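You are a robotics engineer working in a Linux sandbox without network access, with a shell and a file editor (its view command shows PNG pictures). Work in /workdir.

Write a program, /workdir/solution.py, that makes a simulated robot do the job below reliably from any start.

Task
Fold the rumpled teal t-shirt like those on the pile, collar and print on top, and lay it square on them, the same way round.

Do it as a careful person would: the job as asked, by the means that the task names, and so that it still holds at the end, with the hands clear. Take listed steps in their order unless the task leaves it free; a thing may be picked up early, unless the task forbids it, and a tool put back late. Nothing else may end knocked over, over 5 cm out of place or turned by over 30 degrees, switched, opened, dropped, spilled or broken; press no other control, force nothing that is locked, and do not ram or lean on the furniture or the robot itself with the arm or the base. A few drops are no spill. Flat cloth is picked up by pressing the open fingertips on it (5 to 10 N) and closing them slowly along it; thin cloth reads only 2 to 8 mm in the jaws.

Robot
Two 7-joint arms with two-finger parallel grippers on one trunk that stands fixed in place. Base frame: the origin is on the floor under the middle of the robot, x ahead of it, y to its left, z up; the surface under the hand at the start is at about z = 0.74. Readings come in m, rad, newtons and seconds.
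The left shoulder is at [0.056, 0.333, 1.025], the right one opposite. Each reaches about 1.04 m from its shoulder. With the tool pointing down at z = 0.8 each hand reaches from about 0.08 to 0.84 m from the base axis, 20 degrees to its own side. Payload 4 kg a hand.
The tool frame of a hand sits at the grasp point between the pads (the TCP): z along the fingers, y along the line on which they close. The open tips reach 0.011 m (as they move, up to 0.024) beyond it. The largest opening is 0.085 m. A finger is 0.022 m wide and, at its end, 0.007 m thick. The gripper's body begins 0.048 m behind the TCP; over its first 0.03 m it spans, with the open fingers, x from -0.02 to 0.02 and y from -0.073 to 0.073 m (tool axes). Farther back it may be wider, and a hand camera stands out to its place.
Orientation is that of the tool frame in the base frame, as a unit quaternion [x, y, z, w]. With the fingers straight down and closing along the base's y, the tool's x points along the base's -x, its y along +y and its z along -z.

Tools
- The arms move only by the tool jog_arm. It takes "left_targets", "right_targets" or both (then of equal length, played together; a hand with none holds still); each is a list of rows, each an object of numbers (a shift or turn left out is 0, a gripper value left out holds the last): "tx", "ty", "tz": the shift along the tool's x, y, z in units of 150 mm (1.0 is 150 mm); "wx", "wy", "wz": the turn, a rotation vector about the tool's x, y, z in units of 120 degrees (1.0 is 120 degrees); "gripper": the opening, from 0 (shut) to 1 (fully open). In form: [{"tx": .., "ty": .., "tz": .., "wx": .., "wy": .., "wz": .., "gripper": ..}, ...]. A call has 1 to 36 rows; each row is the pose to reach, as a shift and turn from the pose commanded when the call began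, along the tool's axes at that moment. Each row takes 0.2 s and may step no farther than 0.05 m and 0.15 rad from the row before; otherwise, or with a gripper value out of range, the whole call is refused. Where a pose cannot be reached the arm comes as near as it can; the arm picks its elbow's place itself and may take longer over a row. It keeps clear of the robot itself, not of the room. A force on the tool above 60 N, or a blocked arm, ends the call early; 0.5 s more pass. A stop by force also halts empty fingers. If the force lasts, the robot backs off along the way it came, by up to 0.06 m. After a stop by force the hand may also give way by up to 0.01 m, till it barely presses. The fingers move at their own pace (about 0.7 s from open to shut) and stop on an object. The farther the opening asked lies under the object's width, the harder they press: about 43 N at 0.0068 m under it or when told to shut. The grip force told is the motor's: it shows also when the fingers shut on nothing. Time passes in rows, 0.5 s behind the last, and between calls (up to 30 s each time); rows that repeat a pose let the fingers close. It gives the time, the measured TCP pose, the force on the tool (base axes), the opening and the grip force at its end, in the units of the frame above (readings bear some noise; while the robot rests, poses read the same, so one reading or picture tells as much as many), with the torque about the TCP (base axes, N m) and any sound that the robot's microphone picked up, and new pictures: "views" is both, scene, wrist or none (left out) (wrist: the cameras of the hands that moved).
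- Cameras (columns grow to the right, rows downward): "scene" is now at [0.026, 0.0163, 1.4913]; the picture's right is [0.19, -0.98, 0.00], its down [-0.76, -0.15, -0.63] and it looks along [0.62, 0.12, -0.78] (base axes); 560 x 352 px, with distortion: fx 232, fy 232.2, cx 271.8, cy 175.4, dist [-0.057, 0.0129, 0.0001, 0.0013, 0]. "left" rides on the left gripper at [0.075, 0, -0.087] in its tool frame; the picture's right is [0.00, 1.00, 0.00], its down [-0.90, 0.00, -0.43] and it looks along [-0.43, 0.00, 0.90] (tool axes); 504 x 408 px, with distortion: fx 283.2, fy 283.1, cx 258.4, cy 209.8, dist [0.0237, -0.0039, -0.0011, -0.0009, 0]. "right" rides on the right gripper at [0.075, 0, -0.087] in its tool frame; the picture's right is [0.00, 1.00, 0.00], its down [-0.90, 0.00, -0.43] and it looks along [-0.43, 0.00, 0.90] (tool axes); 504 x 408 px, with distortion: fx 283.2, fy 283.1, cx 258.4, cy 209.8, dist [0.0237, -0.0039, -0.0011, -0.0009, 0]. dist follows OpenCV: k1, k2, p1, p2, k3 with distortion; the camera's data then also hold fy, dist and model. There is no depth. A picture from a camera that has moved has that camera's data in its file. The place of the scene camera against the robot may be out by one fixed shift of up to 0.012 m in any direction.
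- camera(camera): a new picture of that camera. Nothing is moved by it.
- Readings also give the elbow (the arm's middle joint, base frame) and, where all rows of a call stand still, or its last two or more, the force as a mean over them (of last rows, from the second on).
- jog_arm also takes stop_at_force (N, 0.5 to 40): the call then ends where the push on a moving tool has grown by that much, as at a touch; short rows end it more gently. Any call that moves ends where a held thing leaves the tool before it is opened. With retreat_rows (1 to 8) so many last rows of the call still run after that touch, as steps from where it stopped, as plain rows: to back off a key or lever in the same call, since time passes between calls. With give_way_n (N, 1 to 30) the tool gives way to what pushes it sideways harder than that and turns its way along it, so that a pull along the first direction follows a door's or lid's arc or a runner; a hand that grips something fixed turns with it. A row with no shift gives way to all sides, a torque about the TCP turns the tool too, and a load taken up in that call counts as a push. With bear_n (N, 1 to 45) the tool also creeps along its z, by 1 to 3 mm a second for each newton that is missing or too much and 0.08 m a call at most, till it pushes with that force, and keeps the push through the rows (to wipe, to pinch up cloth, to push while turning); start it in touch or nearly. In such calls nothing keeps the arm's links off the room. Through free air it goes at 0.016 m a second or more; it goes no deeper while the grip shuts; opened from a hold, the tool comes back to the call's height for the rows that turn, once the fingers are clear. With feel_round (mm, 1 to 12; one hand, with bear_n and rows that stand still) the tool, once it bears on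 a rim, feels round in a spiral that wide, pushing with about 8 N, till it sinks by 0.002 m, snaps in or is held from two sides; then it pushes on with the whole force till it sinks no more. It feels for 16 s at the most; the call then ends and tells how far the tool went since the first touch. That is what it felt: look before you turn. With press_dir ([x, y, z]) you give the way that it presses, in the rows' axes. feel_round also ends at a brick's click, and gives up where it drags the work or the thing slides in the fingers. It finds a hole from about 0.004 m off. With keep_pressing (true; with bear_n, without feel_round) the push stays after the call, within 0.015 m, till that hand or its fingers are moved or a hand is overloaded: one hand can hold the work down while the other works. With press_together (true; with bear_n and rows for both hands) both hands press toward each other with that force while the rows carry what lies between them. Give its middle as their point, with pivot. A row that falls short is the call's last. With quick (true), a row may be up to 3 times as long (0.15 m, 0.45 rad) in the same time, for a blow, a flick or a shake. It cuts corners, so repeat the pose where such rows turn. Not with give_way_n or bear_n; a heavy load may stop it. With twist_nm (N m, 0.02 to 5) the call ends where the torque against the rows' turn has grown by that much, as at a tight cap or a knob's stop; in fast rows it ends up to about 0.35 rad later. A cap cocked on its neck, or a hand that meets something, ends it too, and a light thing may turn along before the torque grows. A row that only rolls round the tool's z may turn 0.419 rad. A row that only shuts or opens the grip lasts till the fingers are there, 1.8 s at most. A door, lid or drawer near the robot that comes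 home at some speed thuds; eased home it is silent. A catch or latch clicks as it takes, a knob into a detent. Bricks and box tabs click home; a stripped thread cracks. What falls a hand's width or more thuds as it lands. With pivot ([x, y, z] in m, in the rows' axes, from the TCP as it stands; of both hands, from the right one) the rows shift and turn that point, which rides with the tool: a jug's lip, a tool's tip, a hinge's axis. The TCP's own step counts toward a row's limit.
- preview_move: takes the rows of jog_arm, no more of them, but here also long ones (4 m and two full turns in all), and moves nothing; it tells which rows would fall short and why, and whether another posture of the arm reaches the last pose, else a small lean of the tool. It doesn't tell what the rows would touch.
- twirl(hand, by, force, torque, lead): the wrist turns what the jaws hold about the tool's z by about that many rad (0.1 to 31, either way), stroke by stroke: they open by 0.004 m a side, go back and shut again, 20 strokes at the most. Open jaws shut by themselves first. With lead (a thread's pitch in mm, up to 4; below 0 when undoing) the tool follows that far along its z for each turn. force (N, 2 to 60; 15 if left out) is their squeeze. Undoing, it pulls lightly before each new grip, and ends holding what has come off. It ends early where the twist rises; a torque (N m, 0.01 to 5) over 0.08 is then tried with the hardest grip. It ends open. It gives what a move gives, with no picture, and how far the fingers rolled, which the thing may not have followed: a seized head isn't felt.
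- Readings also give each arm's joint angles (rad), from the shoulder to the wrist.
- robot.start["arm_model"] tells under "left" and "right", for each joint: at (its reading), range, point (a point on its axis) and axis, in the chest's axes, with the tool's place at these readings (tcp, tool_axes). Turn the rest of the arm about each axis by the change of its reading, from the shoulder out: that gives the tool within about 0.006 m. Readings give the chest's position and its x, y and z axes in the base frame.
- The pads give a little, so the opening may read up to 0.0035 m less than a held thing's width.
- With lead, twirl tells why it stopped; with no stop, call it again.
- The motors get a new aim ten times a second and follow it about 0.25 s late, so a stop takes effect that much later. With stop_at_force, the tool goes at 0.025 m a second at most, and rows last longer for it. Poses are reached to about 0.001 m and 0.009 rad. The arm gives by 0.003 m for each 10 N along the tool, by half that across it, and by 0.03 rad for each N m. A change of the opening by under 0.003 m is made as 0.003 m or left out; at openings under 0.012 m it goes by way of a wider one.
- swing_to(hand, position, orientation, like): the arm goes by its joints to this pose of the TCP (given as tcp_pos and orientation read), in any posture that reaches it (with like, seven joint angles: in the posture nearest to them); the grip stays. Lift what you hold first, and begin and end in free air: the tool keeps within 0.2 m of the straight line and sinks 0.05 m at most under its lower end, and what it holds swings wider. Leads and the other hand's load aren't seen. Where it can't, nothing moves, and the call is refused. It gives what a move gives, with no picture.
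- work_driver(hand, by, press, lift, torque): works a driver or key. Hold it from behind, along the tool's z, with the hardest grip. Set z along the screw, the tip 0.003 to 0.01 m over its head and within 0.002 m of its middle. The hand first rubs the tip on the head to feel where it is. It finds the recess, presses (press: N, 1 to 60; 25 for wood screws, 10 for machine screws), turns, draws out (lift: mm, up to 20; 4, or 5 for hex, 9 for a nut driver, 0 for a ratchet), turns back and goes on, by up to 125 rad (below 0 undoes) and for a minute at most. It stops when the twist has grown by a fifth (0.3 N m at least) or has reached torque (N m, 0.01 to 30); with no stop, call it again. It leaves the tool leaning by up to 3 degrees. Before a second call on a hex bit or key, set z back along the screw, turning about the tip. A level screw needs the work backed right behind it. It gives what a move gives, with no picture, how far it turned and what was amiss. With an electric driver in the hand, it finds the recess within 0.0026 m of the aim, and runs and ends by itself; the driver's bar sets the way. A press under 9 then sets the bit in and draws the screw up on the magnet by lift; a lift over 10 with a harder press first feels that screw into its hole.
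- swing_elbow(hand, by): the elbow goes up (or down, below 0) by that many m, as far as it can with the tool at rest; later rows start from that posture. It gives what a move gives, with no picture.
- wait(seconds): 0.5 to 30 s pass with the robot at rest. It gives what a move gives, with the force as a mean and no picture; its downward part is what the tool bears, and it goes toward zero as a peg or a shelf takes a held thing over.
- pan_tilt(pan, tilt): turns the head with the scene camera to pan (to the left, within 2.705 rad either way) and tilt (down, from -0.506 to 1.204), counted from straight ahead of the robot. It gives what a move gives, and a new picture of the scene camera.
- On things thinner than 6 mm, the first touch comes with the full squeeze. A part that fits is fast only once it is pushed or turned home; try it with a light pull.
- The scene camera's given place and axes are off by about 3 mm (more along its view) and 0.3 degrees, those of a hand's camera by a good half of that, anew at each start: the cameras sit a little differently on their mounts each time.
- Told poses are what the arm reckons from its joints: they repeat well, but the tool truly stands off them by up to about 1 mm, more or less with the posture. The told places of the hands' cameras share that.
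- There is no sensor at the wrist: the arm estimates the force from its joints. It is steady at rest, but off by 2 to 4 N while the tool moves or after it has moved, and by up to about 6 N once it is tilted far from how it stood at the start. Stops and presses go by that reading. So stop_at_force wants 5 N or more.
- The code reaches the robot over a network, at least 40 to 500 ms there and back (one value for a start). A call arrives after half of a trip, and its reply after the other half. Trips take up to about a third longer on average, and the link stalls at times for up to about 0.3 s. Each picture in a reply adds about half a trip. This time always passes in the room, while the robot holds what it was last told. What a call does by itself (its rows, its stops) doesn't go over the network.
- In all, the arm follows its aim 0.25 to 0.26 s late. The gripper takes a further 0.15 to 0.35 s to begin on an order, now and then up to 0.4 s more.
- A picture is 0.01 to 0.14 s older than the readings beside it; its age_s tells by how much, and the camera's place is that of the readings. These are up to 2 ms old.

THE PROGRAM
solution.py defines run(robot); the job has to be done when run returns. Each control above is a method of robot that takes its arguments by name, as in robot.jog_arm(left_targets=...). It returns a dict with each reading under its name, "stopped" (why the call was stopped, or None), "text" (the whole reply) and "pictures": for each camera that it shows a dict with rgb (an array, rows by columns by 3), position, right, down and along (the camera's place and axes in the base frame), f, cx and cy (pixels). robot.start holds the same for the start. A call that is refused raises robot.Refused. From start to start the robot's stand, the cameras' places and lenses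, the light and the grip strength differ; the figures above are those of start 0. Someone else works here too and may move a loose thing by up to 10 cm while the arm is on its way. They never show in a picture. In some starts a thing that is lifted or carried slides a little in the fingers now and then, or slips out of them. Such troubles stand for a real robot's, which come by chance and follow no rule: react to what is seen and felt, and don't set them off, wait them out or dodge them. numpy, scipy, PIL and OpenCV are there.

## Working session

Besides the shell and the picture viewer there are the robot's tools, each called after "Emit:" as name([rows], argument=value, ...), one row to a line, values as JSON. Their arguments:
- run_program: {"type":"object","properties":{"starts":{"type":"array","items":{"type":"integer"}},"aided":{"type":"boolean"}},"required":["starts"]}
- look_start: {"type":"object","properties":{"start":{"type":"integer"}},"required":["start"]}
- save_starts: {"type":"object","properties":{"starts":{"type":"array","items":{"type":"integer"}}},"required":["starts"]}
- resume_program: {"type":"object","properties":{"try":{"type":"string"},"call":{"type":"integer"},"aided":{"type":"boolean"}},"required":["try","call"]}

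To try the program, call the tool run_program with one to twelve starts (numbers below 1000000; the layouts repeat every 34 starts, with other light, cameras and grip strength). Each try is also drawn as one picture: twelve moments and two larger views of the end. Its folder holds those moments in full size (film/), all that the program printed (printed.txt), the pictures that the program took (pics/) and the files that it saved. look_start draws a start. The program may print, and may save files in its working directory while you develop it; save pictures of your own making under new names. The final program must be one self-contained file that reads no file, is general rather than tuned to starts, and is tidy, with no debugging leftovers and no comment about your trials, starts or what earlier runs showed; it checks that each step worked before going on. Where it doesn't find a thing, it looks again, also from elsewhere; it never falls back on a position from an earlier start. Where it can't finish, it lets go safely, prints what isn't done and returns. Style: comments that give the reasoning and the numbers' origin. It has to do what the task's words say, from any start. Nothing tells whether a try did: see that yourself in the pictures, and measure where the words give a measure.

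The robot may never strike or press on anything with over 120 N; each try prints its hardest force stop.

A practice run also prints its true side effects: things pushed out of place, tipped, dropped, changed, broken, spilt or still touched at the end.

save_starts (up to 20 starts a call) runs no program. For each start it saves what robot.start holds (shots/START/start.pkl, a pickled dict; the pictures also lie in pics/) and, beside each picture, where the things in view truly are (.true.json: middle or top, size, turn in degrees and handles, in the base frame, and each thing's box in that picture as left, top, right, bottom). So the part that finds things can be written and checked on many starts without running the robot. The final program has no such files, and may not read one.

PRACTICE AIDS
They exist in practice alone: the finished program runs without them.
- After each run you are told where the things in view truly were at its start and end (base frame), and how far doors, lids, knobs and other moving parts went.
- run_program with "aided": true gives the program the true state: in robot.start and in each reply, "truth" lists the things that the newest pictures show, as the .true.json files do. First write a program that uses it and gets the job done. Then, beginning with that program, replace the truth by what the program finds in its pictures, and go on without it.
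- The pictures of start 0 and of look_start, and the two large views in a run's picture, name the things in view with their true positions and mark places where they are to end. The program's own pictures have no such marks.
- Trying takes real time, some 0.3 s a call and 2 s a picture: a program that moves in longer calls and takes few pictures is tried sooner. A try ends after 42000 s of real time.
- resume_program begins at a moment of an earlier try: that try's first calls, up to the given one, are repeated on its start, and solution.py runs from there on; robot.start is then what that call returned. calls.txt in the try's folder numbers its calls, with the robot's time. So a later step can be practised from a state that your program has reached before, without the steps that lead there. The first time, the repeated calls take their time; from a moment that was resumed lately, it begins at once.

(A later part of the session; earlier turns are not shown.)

Emit:
run_program(starts=[0,1,2,3,4], aided=true)

```text
start 0: the program ran to its end; ended at 212 s after 62 calls; force stops 0; side effects: none; picture: runs/010_start0/film.png
truly, at the start (base frame, m): teal t-shirt middle [0.564, 0.129, 0.781], its own corners (two of the hem, then the upper outer ends) [[0.707, 0.132, 0.742], [0.57, 0.112, 0.741], [0.62, 0.229, 0.743], [0.655, 0.077, 0.741]], the middle of its top edge [0.429, 0.092, 0.749], 13% lying open; folded teal t-shirt middle [0.504, 0.566, 0.769], turned -89.0 degrees; folded teal t-shirt middle [0.509, 0.572, 0.75], turned -91.0 degrees
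truly, at the end (base frame, m): teal t-shirt middle [0.564, 0.129, 0.781], its own corners (two of the hem, then the upper outer ends) [[0.707, 0.132, 0.742], [0.57, 0.112, 0.741], [0.62, 0.229, 0.743], [0.655, 0.077, 0.741]], the middle of its top edge [0.429, 0.092, 0.749], 13% lying open; folded teal t-shirt middle [0.504, 0.566, 0.769], turned -89.0 degrees; folded teal t-shirt middle [0.509, 0.572, 0.75], turned -91.0 degrees
table [ 0.74   0.29  -0.275] pile [0.776 0.501 0.567 0.018 0.356 0.282 0.161]
hang short [('right', 0.004, [0.97, -0.12, 0.94], 71.6)] t 41
halved 102 342
halve0 short [] t 21
  held [0.0, 0.0]
  high [0.002, 0.002]
  turn [0.002, 0.003]
  end [0.001, 0.001]
stacked 139 461
fly0 short [] t 37
halved 167 549
halve3 short [] t 21
  held [0.0, 0.0]
  high [0.001, 0.001]
  turn [0.002, 0.002]
  end [0.001, 0.002]
stacked 204 686
fly3 short [] t 37
real 709 clock 211.8

start 1: the program ran to its end; ended at 193 s after 57 calls; force stops 0; side effects: none; picture: runs/010_start1/film.png
truly, at the start (base frame, m): teal t-shirt middle [0.512, 0.024, 0.781], its own corners (two of the hem, then the upper outer ends) [[0.489, 0.165, 0.742], [0.528, 0.031, 0.741], [0.404, 0.066, 0.743], [0.55, 0.121, 0.741]], the middle of its top edge [0.566, -0.105, 0.749], 13% lying open; folded teal t-shirt middle [0.454, 0.466, 0.769], turned -89.0 degrees; folded teal t-shirt middle [0.459, 0.472, 0.75], turned -91.0 degrees
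truly, at the end (base frame, m): teal t-shirt middle [0.512, 0.024, 0.781], its own corners (two of the hem, then the upper outer ends) [[0.489, 0.165, 0.742], [0.528, 0.031, 0.741], [0.404, 0.066, 0.743], [0.55, 0.121, 0.741]], the middle of its top edge [0.566, -0.105, 0.749], 13% lying open; folded teal t-shirt middle [0.454, 0.466, 0.769], turned -89.0 degrees; folded teal t-shirt middle [0.459, 0.472, 0.75], turned -91.0 degrees
table [ 0.74   0.243 -0.358] pile [0.774 0.453 0.469 0.01  0.359 0.282 0.164]
hang short [] t 42
halved 108 357
halve0 short [] t 24
  held [0.0, 0.0]
  high [0.001, 0.002]
  turn [0.001, 0.003]
  end [0.001, 0.002]
stacked 146 476
fly0 short [] t 38
halved 172 551
halve3 short [('left', 0.133, [0.57, 0.15, 1.14], 157.2), ('right', 0.136, [0.57, -0.16, 1.14], 157.2), ('left', 0.205, [0.63, 0.19, 0.94], 158.4), ('right', 0.205, [0.63, -0.22, 0.94], 158.4), ('left', 0.148, [0.64, 0.19, 1.14], 160.0), ('right', 0.484, [0.22, 0.12, 1.14], 160.0)] t 18
  held [0.0, 0.0]
fly3 FAILED Refused('row 1 steps farther than a row can; nothing moved') [('lay_on_pile', 809), ('fly', 831), ('carry', 625)]
fly3 short [('left', 0.167, [0.47, 0.08, 1.14], 177.9), ('right', 0.117, [0.52, -0.22, 1.14], 177.9), ('left', 0.272, [0.59, 0.05, 0.94], 179.7), ('right', 0.239, [0.63, -0.22, 0.94], 179.7), ('left', 0.238, [0.54, 0.15, 1.29], 181.7), ('right', 0.303, [0.58, -0.12, 1.29], 181.7)] t 8
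real 613 clock 192.8

start 2: the program ran to its end; ended at 203 s after 62 calls; force stops 0; side effects: none; picture: runs/010_start2/film.png
truly, at the start (base frame, m): teal t-shirt middle [0.564, 0.022, 0.781], its own corners (two of the hem, then the upper outer ends) [[0.435, 0.082, 0.742], [0.567, 0.039, 0.741], [0.469, -0.044, 0.743], [0.505, 0.108, 0.741]], the middle of its top edge [0.702, -0.005, 0.749], 13% lying open; folded teal t-shirt middle [0.503, 0.466, 0.769], turned -89.0 degrees; folded teal t-shirt middle [0.509, 0.473, 0.75], turned -91.0 degrees
truly, at the end (base frame, m): teal t-shirt middle [0.564, 0.022, 0.781], its own corners (two of the hem, then the upper outer ends) [[0.435, 0.082, 0.742], [0.567, 0.039, 0.741], [0.469, -0.044, 0.743], [0.505, 0.108, 0.741]], the middle of its top edge [0.702, -0.005, 0.749], 13% lying open; folded teal t-shirt middle [0.503, 0.466, 0.769], turned -89.0 degrees; folded teal t-shirt middle [0.509, 0.473, 0.75], turned -91.0 degrees
table [ 0.74   0.293 -0.365] pile [0.772 0.502 0.469 0.01  0.361 0.282 0.165]
hang short [] t 40
halved 102 333
halve0 short [] t 23
  held [0.0, 0.0]
  high [0.002, 0.003]
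  turn [0.002, 0.005]
  end [0.002, 0.004]
stacked 135 435
fly0 short [('right', 0.005, [0.34, 0.59, 1.04], 125.1), ('right', 0.004, [0.34, 0.34, 0.79], 128.8)] t 34
halved 162 517
halve3 short [] t 20
  held [0.0, 0.0]
  high [0.001, 0.004]
  turn [0.001, 0.004]
  end [0.001, 0.004]
stacked 196 631
fly3 short [('right', 0.004, [0.34, 0.59, 1.04], 186.1)] t 35
real 654 clock 202.7

start 3: the program ran to its end; ended at 193 s after 62 calls; force stops 0; side effects: none; picture: runs/010_start3/film.png
truly, at the start (base frame, m): teal t-shirt middle [0.517, 0.078, 0.781], its own corners (two of the hem, then the upper outer ends) [[0.606, -0.034, 0.742], [0.507, 0.064, 0.741], [0.632, 0.094, 0.743], [0.531, -0.026, 0.741]], the middle of its top edge [0.407, 0.164, 0.749], 13% lying open; folded teal t-shirt middle [0.453, 0.516, 0.769], turned -89.0 degrees; folded teal t-shirt middle [0.459, 0.523, 0.75], turned -91.0 degrees
truly, at the end (base frame, m): teal t-shirt middle [0.517, 0.078, 0.781], its own corners (two of the hem, then the upper outer ends) [[0.606, -0.034, 0.742], [0.507, 0.064, 0.741], [0.632, 0.094, 0.743], [0.531, -0.026, 0.741]], the middle of its top edge [0.407, 0.164, 0.749], 13% lying open; folded teal t-shirt middle [0.453, 0.516, 0.769], turned -89.0 degrees; folded teal t-shirt middle [0.459, 0.523, 0.75], turned -91.0 degrees
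table [ 0.74   0.253 -0.315] pile [0.776 0.451 0.52  0.018 0.356 0.283 0.164]
hang short [] t 38
halved 96 332
halve0 short [] t 20
  held [0.0, 0.0]
  high [0.002, 0.001]
  turn [0.002, 0.003]
  end [0.002, 0.002]
stacked 127 437
fly0 short [] t 32
halved 153 519
halve3 short [] t 20
  held [0.0, 0.0]
  high [0.002, 0.002]
  turn [0.002, 0.003]
  end [0.003, 0.002]
stacked 187 635
fly3 short [] t 34
real 657 clock 193.1

start 4: the program ran to its end; ended at 185 s after 57 calls; force stops 0; side effects: none; picture: runs/010_start4/film.png
truly, at the start (base frame, m): teal t-shirt middle [0.468, 0.027, 0.781], its own corners (two of the hem, then the upper outer ends) [[0.504, -0.111, 0.742], [0.453, 0.017, 0.741], [0.579, -0.005, 0.743], [0.439, -0.074, 0.741]], the middle of its top edge [0.402, 0.15, 0.749], 13% lying open; folded teal t-shirt middle [0.404, 0.466, 0.769], turned -89.0 degrees; folded teal t-shirt middle [0.409, 0.472, 0.75], turned -91.0 degrees
truly, at the end (base frame, m): teal t-shirt middle [0.468, 0.027, 0.781], its own corners (two of the hem, then the upper outer ends) [[0.504, -0.111, 0.742], [0.453, 0.017, 0.741], [0.579, -0.005, 0.743], [0.439, -0.074, 0.741]], the middle of its top edge [0.402, 0.15, 0.749], 13% lying open; folded teal t-shirt middle [0.404, 0.466, 0.769], turned -89.0 degrees; folded teal t-shirt middle [0.409, 0.472, 0.75], turned -91.0 degrees
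table [ 0.739  0.2   -0.368] pile [0.771 0.402 0.465 0.018 0.359 0.283 0.165]
hang short [('right', 0.005, [0.88, -0.22, 1.45], 54.3)] t 40
halved 104 340
halve0 short [] t 23
  held [0.0, 0.0]
  high [0.001, 0.003]
  turn [0.001, 0.003]
  end [0.002, 0.001]
stacked 139 448
fly0 short [] t 35
halved 165 523
halve3 short [('left', 0.106, [0.53, 0.14, 1.14], 149.0), ('right', 0.12, [0.53, -0.16, 1.14], 149.0), ('left', 0.187, [0.58, 0.18, 0.94], 150.2), ('right', 0.188, [0.58, -0.23, 0.94], 150.2), ('left', 0.147, [0.64, 0.19, 1.14], 151.8), ('right', 0.465, [0.22, 0.12, 1.14], 151.8)] t 18
  held [0.0, 0.0]
fly3 FAILED Refused('row 1 steps farther than a row can; nothing moved') [('lay_on_pile', 809), ('fly', 831), ('carry', 625)]
fly3 short [('left', 0.169, [0.47, 0.07, 1.14], 170.9), ('right', 0.116, [0.52, -0.23, 1.14], 170.9), ('left', 0.274, [0.59, 0.04, 0.94], 172.7), ('right', 0.238, [0.63, -0.23, 0.94], 172.7), ('left', 0.236, [0.54, 0.15, 1.29], 174.5), ('right', 0.301, [0.58, -0.13, 1.29], 174.5)] t 8
real 580 clock 184.6
```

```bash
cd /workdir/runs; grep -v truth 010_start1/log.txt | awk '/== fly0/{f=1} f' | cut -c1-700 | head -70
```

```text
== fly0
[115.5|373] L[0.577, 0.189, 1.14] F[0, -1, 1] o58.9 R[0.533, -0.111, 1.14] F[-1, -1, 1] o60.5 
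      q [0.33, 0.57, 0.17, 0.72, -0.1, 1.84, -1.62] [0.19, 0.6, -0.63, 0.76, 0.36, 1.86, 0.78]
[118.5|380] L[0.684, 0.124, 0.94] F[0, 0, 2] o0.0 R[0.638, -0.146, 0.941] F[2, 0, 2] o0.0 
      q [0.36, 0.96, 0.16, 0.6, -0.13, 1.6, -1.67] [0.07, 0.85, -0.59, 0.94, 0.43, 1.46, 0.86]
[122.2|394] L[0.585, 0.154, 1.294] F[-1, 0, 2] o0.0 R[0.536, -0.125, 1.294] F[0, 0, 1] o0.0 
      q [0.39, 0.39, 0.18, 0.55, -0.1, 1.78, -1.68] [0.15, 0.39, -0.62, 0.59, 0.33, 1.84, 0.86]
[129.0|420] L[0.573, 0.358, 1.294] F[-1, 1, 3] o0.0 R[0.291, 0.354, 1.295] F[-2, 2, -3] o0.0 
      q [0.03, 0.09, 0.15, 1.07, -0.08, 1.39, 0.1] [0.33, 0.51, -1.29, 1.64, -0.87, -0.37, -0.26]
[131.1|426] L[0.574, 0.358, 1.294] F[0, 1, 2] o0.0 R[0.291, 0.354, 1.294] F[-1, 2, -3] o0.0 
      q [0.03, 0.09, 0.15, 1.07, -0.08, 1.39, 0.09] [0.33, 0.52, -1.29, 1.65, -0.87, -0.37, -0.26]
[135.5|442] L[0.571, 0.596, 1.042] F[0, -2, 1] o0.0 R[0.289, 0.592, 1.042] F[-1, 1, -1] o0.0 
      q [-0.08, 0.36, 0.29, 1.5, 0.3, 0.92, 0.19] [0.92, 1.26, -1.09, 1.12, -0.31, -0.58, -0.3]
[139.8|459] L[0.573, 0.339, 0.796] F[-2, -1, 3] o0.0 R[0.292, 0.336, 0.797] F[-1, 2, 0] o0.0 
      q [0.44, 0.84, 0.27, 1.52, 0.35, 0.97, -0.47] [0.67, 1.1, -0.96, 1.41, -2.04, -0.64, 1.27]
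[143.2|469] L[0.574, 0.306, 0.941] F[-1, -1, 1] o29.9 R[0.292, 0.302, 0.941] F[0, 0, 1] o29.9 
      q [0.49, 0.66, 0.26, 1.33, 0.33, 1.32, -0.38] [0.56, 0.91, -1.17, 1.38, -2.22, -0.89, 1.39]
[146.1|476] L[0.573, 0.306, 1.09] F[0, 0, 0] o29.9 R[0.399, -0.065, 0.99] F[-1, 2, 0] o29.9 
      q [0.12, 0.5, 0.14, 0.97, -0.07, 1.68, -0.0] [-0.62, 0.89, -1.74, 1.87, -2.43, -1.03, 1.92]
== stacked
[149.3|485] L[0.392, 0.468, 1.2] F[-1, -1, 1] o0.0 R[0.42, -0.421, 1.039] F[-2, 0, 1] o44.9 
      q [-0.2, 0.05, 0.27, 1.24, -0.07, 1.75, 0.45] [-1.13, 0.86, -1.87, 1.62, -2.32, -1.76, 2.46]
[151.3|491] L[0.391, 0.469, 1.202] F[1, -1, 0] o0.0 R[0.42, -0.421, 1.039] F[-2, 0, 1] o44.9 
      q [-0.2, 0.05, 0.27, 1.24, -0.07, 1.75, 0.45] [-1.13, 0.86, -1.87, 1.62, -2.32, -1.76, 2.46]
[152.3|494] L[0.391, 0.469, 1.202] F[1, -1, 0] o0.0 R[0.42, -0.421, 1.039] F[-2, 0, 1] o44.9 
      q [-0.2, 0.05, 0.27, 1.24, -0.07, 1.75, 0.45] [-1.13, 0.86, -1.87, 1.62, -2.32, -1.76, 2.46]
[154.2|499] L[0.419, 0.42, 1.041] F[0, -1, -1] o45.3 R[0.42, -0.421, 1.039] F[-2, 0, 1] o44.9 
      q [-0.1, 0.15, 0.18, 1.64, -0.03, 1.36, 0.28] [-1.13, 0.86, -1.87, 1.62, -2.32, -1.76, 2.46]
== halve3
[157.2|506] L[0.504, 0.263, 1.1] F[0, -1, 2] o45.3 R[0.502, -0.268, 1.096] F[0, -1, 2] o44.9 
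      q [0.26, 0.33, 0.18, 1.22, -0.06, 1.6, -1.01] [-0.49, 0.94, -1.92, 1.22, -2.11, -2.05, 3.06]
TEXT clock: 157.2
left_tcp_pos: [0.5045, 0.2629, 1.1218]
left_orientation: [0.897, 0.442, -0.001, -0.002]
left_wrist_force: [-0.1, -1.0, 1.9]
left_torque: [0.12, 0.07, 0.04]
left_opening: 0.0453
left_grasp_force: 0.1
left_joint angles: [0.265, 0.328, 0.178, 1.22, -0.056, 1.602, -1.012]
left_elbow: [0.193, 0.2989, 1.423]
right_tcp_pos: [0.5023, -0.2685, 1.1187]
right_orientation: [0.901, 0.434, 0.003, 0.0]
right_wrist_force: [0.2, -0.9, 1.8]
right_torque: [-0.02, 0.06, -0.11]
right_opening: 0.0449
right_grasp_force: 0.1
right_joint angles: [-0.49, 0.942, -1.925, 1.22, -2.11, -2.049, 3.058]
right_elb
[158.4|509] L[0.509, 0.26, 1.093] F[-2, 1, 3] o45.3 R[0.502, -0.268, 1.096] F[0, 0, 2] o44.9 
      q [0.28, 0.34, 0.2, 1.22, -0.07, 1.59, -1.14] [-0.49, 0.94, -1.93, 1.23, -2.11, -2.05, 3.06]
TEXT clock: 158.4
left_tcp_pos: [0.5092, 0.2598, 1.1151]
left_orientation: [0.866, 0.501, -0.001, -0.001]
left_wrist_force: [-1.8, 1.2, 3.1]
left_torque: [-0.17, -0.12, 0.13]
left_opening: 0.0453
left_grasp_force: 0.1
left_joint angles: [0.283, 0.342, 0.201, 1.223, -0.066, 1.587, -1.141]
left_elbow: [0.1978, 0.296, 1.421]
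right_tcp_pos: [0.5014, -0.2684, 1.1178]
right_orientation: [0.899, 0.438, 0.003, 0.0]
right_wrist_force: [0.2, 0.1, 1.9]
right_torque: [-0.05, 0.04, -0.07]
right_opening: 0.0449
right_grasp_force: 0.0
right_joint angles: [-0.492, 0.944, -1.927, 1.225, -2.11, -2.047, 3.061]
right_
[160.0|515] L[0.514, 0.257, 1.085] F[0, -1, 2] o0.0 R[0.502, -0.268, 1.093] F[1, -1, 1] o0.0 
      q [0.3, 0.35, 0.22, 1.23, -0.07, 1.57, -1.24] [-0.49, 0.94, -1.93, 1.23, -2.11, -2.04, 3.07]
TEXT clock: 160.0
```

```bash
cd /workdir/runs; grep -v truth 010_start3/log.txt | awk '/== halve0/{f=1} f' | cut -c1-200 | head -100
```

```text
== halve0
[80.0|279] L[0.596, 0.175, 1.14] F[-1, 1, 1] o45.1 R[0.591, -0.139, 1.14] F[-1, -1, 0] o44.7 
      q [0.18, 0.62, -0.3, 0.64, 0.19, 1.84, 1.21] [0.38, 0.61, 0.1, 0.63, -0.06, 1.83, -1.88]
[82.4|286] L[0.569, 0.236, 0.939] F[0, 1, 2] o0.0 R[0.569, -0.173, 0.939] F[-1, 0, 0] o0.0 
      q [0.01, 0.58, -0.29, 1.36, 0.16, 1.23, 1.27] [0.36, 0.59, 0.1, 1.31, -0.06, 1.24, -1.82]
[87.6|306] L[0.364, 0.357, 1.135] F[1, -1, 0] o0.0 R[0.778, 0.287, 1.135] F[-1, 1, 2] o0.0 
      q [-0.19, -0.02, -0.09, 1.51, -0.0, 1.64, 0.27] [0.46, 1.0, -0.45, 0.56, -0.22, 0.55, -0.4]
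[91.0|320] L[0.292, -0.063, 0.94] F[0, 2, 0] o0.0 R[0.707, -0.133, 0.94] F[0, 1, 2] o0.0 
      q [0.69, 0.48, -0.53, 1.58, 0.26, 1.16, -1.09] [0.06, 0.9, -0.28, 0.78, -0.06, 1.36, -0.38]
[95.9|332] L[0.42, 0.42, 1.039] F[0, -1, -1] o44.7 R[0.42, -0.419, 1.039] F[0, 1, -1] o44.7 
      q [-0.26, 0.16, -0.01, 1.64, -0.0, 1.35, 0.26] [-0.41, 0.16, -0.2, 1.64, 0.03, 1.35, 0.21]
== halved
[96.7|334] L[0.42, 0.42, 1.039] F[0, -1, -1] o44.7 R[0.42, -0.419, 1.039] F[0, 0, -1] o44.7 
      q [-0.26, 0.15, -0.01, 1.64, -0.0, 1.35, 0.26] [-0.41, 0.16, -0.2, 1.63, 0.03, 1.35, 0.21]
[97.5|336] L[0.42, 0.42, 1.039] F[0, -1, -1] o44.7 R[0.42, -0.419, 1.039] F[0, 1, -1] o44.7 
      q [-0.26, 0.16, -0.01, 1.64, -0.0, 1.35, 0.26] [-0.41, 0.16, -0.2, 1.64, 0.03, 1.35, 0.21]
[98.2|338] L[0.42, 0.42, 1.039] F[0, -1, -1] o44.7 R[0.42, -0.419, 1.039] F[0, 1, -1] o44.7 
      q [-0.26, 0.16, -0.01, 1.64, -0.0, 1.35, 0.26] [-0.41, 0.16, -0.2, 1.64, 0.03, 1.35, 0.21]
== fly0
[101.5|346] L[0.581, 0.232, 1.139] F[-1, 0, 1] o60.9 R[0.527, -0.068, 1.139] F[-1, -1, -1] o58.8 
      q [0.21, 0.56, 0.07, 0.74, -0.05, 1.83, -1.56] [0.3, 0.61, -0.57, 0.71, 0.34, 1.85, 0.72]
[104.2|352] L[0.686, 0.167, 0.939] F[-2, 0, 1] o0.0 R[0.639, -0.099, 0.94] F[-1, -2, 1] o0.0 
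      q [0.27, 0.91, 0.08, 0.7, -0.07, 1.54, -1.62] [0.18, 0.88, -0.55, 0.84, 0.42, 1.5, 0.82]
[106.9|363] L[0.584, 0.2, 1.296] F[0, 1, 0] o0.0 R[0.535, -0.075, 1.296] F[0, 0, 1] o0.0 
      q [0.28, 0.37, 0.1, 0.57, -0.06, 1.79, -1.62] [0.28, 0.42, -0.56, 0.54, 0.34, 1.82, 0.79]
[113.6|389] L[0.575, 0.411, 1.295] F[-1, 1, 0] o0.0 R[0.293, 0.408, 1.295] F[-1, 2, 3] o0.0 
      q [-0.2, 0.12, 0.07, 1.03, -0.17, 1.41, 0.23] [0.68, 0.45, -0.8, 1.48, -0.69, -0.2, -0.58]
[115.2|394] L[0.575, 0.411, 1.295] F[-1, 1, 0] o0.0 R[0.293, 0.407, 1.295] F[-1, 3, 4] o0.0 
      q [-0.2, 0.12, 0.07, 1.03, -0.17, 1.41, 0.23] [0.68, 0.45, -0.8, 1.49, -0.69, -0.2, -0.58]
[119.1|410] L[0.571, 0.648, 1.043] F[0, -1, 0] o0.0 R[0.287, 0.644, 1.041] F[-2, 2, 4] o0.0 
      q [-0.27, 0.39, 0.18, 1.44, 0.29, 0.91, 0.27] [1.1, 1.23, -0.75, 0.84, -0.38, -0.36, -0.52]
[122.5|424] L[0.575, 0.389, 0.797] F[-1, -1, 0] o0.0 R[0.293, 0.384, 0.796] F[0, 1, 1] o0.0 
      q [0.32, 0.81, 0.22, 1.57, 0.42, 0.9, -0.46] [1.29, 0.96, 0.25, 1.22, -0.72, 0.62, -0.65]
[124.8|431] L[0.574, 0.355, 0.94] F[-1, 0, -1] o30.0 R[0.293, 0.351, 0.939] F[-1, 1, 2] o30.0 
      q [0.37, 0.62, 0.21, 1.39, 0.39, 1.26, -0.35] [1.31, 0.73, 0.33, 1.21, -0.6, 0.85, -0.77]
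[127.4|437] L[0.575, 0.357, 1.089] F[-1, 1, 1] o30.0 R[0.399, -0.019, 0.99] F[-1, 1, 1] o30.0 
      q [-0.02, 0.5, 0.08, 0.98, -0.04, 1.66, 0.07] [0.72, 0.24, 0.38, 1.85, -0.67, 1.0, 0.02]
== stacked
[130.0|444] L[0.39, 0.52, 1.199] F[0, -1, 0] o0.0 R[0.421, -0.42, 1.04] F[-1, 0, -1] o44.1 
      q [-0.4, 0.1, 0.22, 1.19, -0.1, 1.75, 0.59] [0.34, 0.17, 0.71, 1.66, -0.11, 1.35, 0.39]
[130.8|447] L[0.391, 0.519, 1.199] F[0, -1, 0] o0.0 R[0.42, -0.42, 1.04] F[-1, -1, -1] o44.1 
      q [-0.4, 0.1, 0.21, 1.19, -0.09, 1.75, 0.59] [0.35, 0.16, 0.71, 1.66, -0.11, 1.35, 0.39]
[131.6|449] L[0.391, 0.519, 1.199] F[0, -1, 0] o0.0 R[0.42, -0.42, 1.04] F[-1, 0, 0] o44.1 
      q [-0.4, 0.1, 0.21, 1.19, -0.09, 1.75, 0.59] [0.35, 0.16, 0.71, 1.66, -0.11, 1.35, 0.39]
[133.3|454] L[0.421, 0.419, 1.038] F[-1, 0, 1] o44.7 R[0.42, -0.42, 1.04] F[0, 0, 0] o44.1 
      q [-0.19, 0.15, 0.07, 1.64, -0.01, 1.34, 0.26] [0.35, 0.16, 0.71, 1.66, -0.11, 1.35, 0.39]
== halve3
[136.3|461] L[0.576, 0.195, 1.139] F[-2, 3, 0] o44.7 R[0.567, -0.114, 1.139] F[-1, 0, 0] o44.1 
      q [0.33, 0.56, 0.21, 0.72, -0.12, 1.84, -1.76] [0.5, 0.6, 0.28, 0.67, -0.17, 1.84, 1.25]
[138.6|467] L[0.637, 0.236, 0.939] F[-1, 0, 1] o0.0 R[0.636, -0.173, 0.939] F[0, 0, 0] o0.0 
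      q [0.25, 0.72, 0.2, 1.08, -0.14, 1.35, -1.64] [0.39, 0.76, 0.27, 1.01, -0.18, 1.4, 1.42]
[143.3|487] L[0.636, 0.236, 1.136] F[0, 2, 0] o0.0 R[0.218, 0.166, 1.134] F[-1, 1, 2] o0.0 
      q [0.15, 0.64, -0.0, 0.58, -0.01, 1.81, -0.33] [1.32, 0.2, 0.3, 1.38, -0.36, 1.23, -0.8]
[147.5|505] L[0.708, -0.184, 0.941] F[0, 2, -1] o0.0 R[0.292, -0.254, 0.94] F[-1, 1, 1] o0.0 
      q [0.67, 1.02, 0.01, 0.58, -0.01, 1.06, -0.84] [0.84, -0.04, 0.92, 2.23, -0.3, 1.03, 0.41]
[153.1|519] L[0.42, 0.419, 1.039] F[0, 0, 1] o46.0 R[0.42, -0.419, 1.04] F[0, -1, 0] o44.7 
      q [-0.15, 0.15, 0.12, 1.65, -0.02, 1.34, 0.27] [0.63, 0.22, 1.09, 1.66, -0.2, 1.38, 0.49]
== halved
[153.9|521] L[0.42, 0.419, 1.039] F[0, 0, 1] o46.0 R[0.42, -0.419, 1.04] F[-1, -1, 0] o44.7 
      q [-0.15, 0.15, 0.12, 1.65, -0.02, 1.34, 0.27] [0.63, 0.22, 1.09, 1.66, -0.2, 1.38, 0.49]
[154.6|523] L[0.42, 0.419, 1.039] F[0, 0, 1] o46.0 R[0.42, -0.419, 1.04] F[-1, -1, 0] o44.7 
      q [-0.15, 0.15, 0.12, 1.65, -0.02, 1.34, 0.27] [0.63, 0.22, 1.09, 1.66, -0.2, 1.38, 0.49]
[155.4|525] L[0.42, 0.419, 1.039] F[0, 0, 1] o46.0 R[0.42, -0.419, 1.04] F[-1, -1, 0] o44.7 
      q [-0.15, 0.15, 0.12, 1.65, -0.02, 1.34, 0.27] [0.63, 0.22, 1.09, 1.66, -0.2, 1.38, 0.49]
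== fly3
[159.1|534] L[0.472, 0.121, 1.14] F[-1, 2, 1] o60.1 R[0.522, -0.173, 1.14] F[0, 0, 0] o61.5 
      q [0.53, 0.36, 0.1, 1.05, -0.04, 1.73, -2.17] [0.63, 0.46, 0.59, 0.94, -0.25, 1.8, 1.6]
[161.6|540] L[0.586, 0.094, 0.94] F[1, 0, 0] o0.0 R[0.632, -0.173, 0.94] F[0, 0, 1] o0.0 
      q [0.47, 0.7, 0.11, 1.11, -0.08, 1.34, -2.11] [0.52, 0.78, 0.56, 1.04, -0.39, 1.42, 1.71]
[164.9|553] L[0.536, 0.2, 1.295] F[0, 1, 1] o0.0 R[0.583, -0.076, 1.295] F[0, 0, 1] o0.0 
      q [0.34, 0.3, 0.16, 0.66, -0.08, 1.84, -1.97] [0.68, 0.41, 0.57, 0.59, -0.34, 1.7, 1.41]
[173.1|585] L[0.575, 0.411, 1.294] F[0, -1, 0] o0.0 R[0.292, 0.407, 1.294] F[0, 2, 2] o0.0 
      q [-0.18, 0.12, 0.08, 1.04, -0.16, 1.41, 0.23] [1.31, 0.34, 0.14, 1.51, -2.32, 0.23, 0.74]
[174.7|590] L[0.575, 0.411, 1.294] F[0, -1, 1] o0.0 R[0.292, 0.407, 1.295] F[-1, 2, 3] o0.0 
      q [-0.18, 0.12, 0.08, 1.04, -0.16, 1.41, 0.23] [1.31, 0.34, 0.14, 1.51, -2.31, 0.23, 0.74]
[178.7|605] L[0.571, 0.648, 1.042] F[-1, -1, 0] o0.0 R[0.287, 0.644, 1.042] F[0, 2, 2] o0.0 
      q [-0.23, 0.39, 0.23, 1.44, 0.26, 0.91, 0.3] [1.5, 1.14, 0.47, 0.87, -2.86, 0.32, 0.89]
[182.1|622] L[0.575, 0.388, 0.797] F[0, 0, 1] o0.0 R[0.293, 0.385, 0.796] F[0, 2, 2] o0.0 
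      q [0.35, 0.82, 0.27, 1.56, 0.38, 0.9, -0.43] [0.81, 1.12, -0.84, 1.2, -2.26, -0.66, 1.47]
[184.5|629] L[0.575, 0.356, 0.939] F[0, -2, 0] o30.0 R[0.293, 0.351, 0.939] F[0, 1, 2] o30.0 
      q [0.4, 0.63, 0.26, 1.39, 0.35, 1.25, -0.34] [0.73, 0.91, -0.96, 1.18, -2.41, -0.89, 1.56]
[186.9|635] L[0.575, 0.356, 1.09] F[0, 0, 0] o30.0 R[0.399, -0.018, 0.99] F[-1, 0, 2] o30.0 
      q [0.01, 0.5, 0.13, 0.98, -0.07, 1.66, 0.09] [-0.49, 0.73, -1.53, 1.81, -2.62, -0.9, 2.05]
== stacked
[189.8|644] L[0.39, 0.519, 1.199] F[0, 0, 1] o0.0 R[0.42, -0.42, 1.04] F[-1, 0, 1] o44.7 
      q [-0.36, 0.1, 0.26, 1.19, -0.1, 1.75, 0.6] [-1.18, 0.7, -1.71, 1.62, -2.44, -1.62, 2.62]
[190.6|647] L[0.39, 0.519, 1.198] F[0, 0, 1] o0.0 R[0.42, -0.42, 1.04] F[-1, 0, 1] o44.7 
      q [-0.36, 0.1, 0.26, 1.19, -0.1, 1.76, 0.6] [-1.18, 0.7, -1.71, 1.62, -2.44, -1.62, 2.62]
[191.3|650] L[0.39, 0.519, 1.198] F[0, 1, 1] o0.0 R[0.42, -0.42, 1.04] F[-1, 0, 0] o44.7 
      q [-0.36, 0.1, 0.26, 1.19, -0.1, 1.75, 0.6] [-1.18, 0.7, -1.71, 1.62, -2.44, -1.62, 2.62]
[193.1|657] L[0.421, 0.419, 1.038] F[0, 1, 1] o44.7 R[0.42, -0.42, 1.04] F[0, 0, 1] o44.7 
      q [-0.15, 0.15, 0.12, 1.65, -0.02, 1.34, 0.27] [-1.18, 0.7, -1.71, 1.62, -2.44, -1.62, 2.62]
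```

```bash
cd /workdir/runs; sed -n 44,52p 010_start1/calls.txt | cut -c1-420; grep -rh -o "commanded pose[^\"]*" 00*/log.txt 00*/printed.txt | sort | uniq -c | sort -rn | cut -c1-260 | head; grep -c TEXT 010_start*/log.txt
```

```text
44 160.0 s jog_arm
45 165.5 s jog_arm
46 171.7 s jog_arm
47 173.0 s jog_arm
48 174.0 s jog_arm
49 175.1 s jog_arm
50 177.9 s jog_arm
51 179.7 s jog_arm
52 181.7 s jog_arm
     75 commanded pose now lies on the row's line, as far along as the tool got
     16 commanded pose is now the measured one
      3 commanded pose is now the measured one') ['lay_flat', 'move', 'play']
      1 commanded pose is now the measured one') ['over_fold', 'pinch_corners', 'g', 'close_on', 'move', 'play']
      1 commanded pose is now the measured one') ['lay_flat', 'spread', 'move', 'play']
      1 commanded pose is now the measured one') 184
      1 commanded pose is now the measu ['over_fold', 'move', 'play']
010_start0/log.txt:0
010_start1/log.txt:6
010_start2/log.txt:0
010_start3/log.txt:0
010_start4/log.txt:6
```

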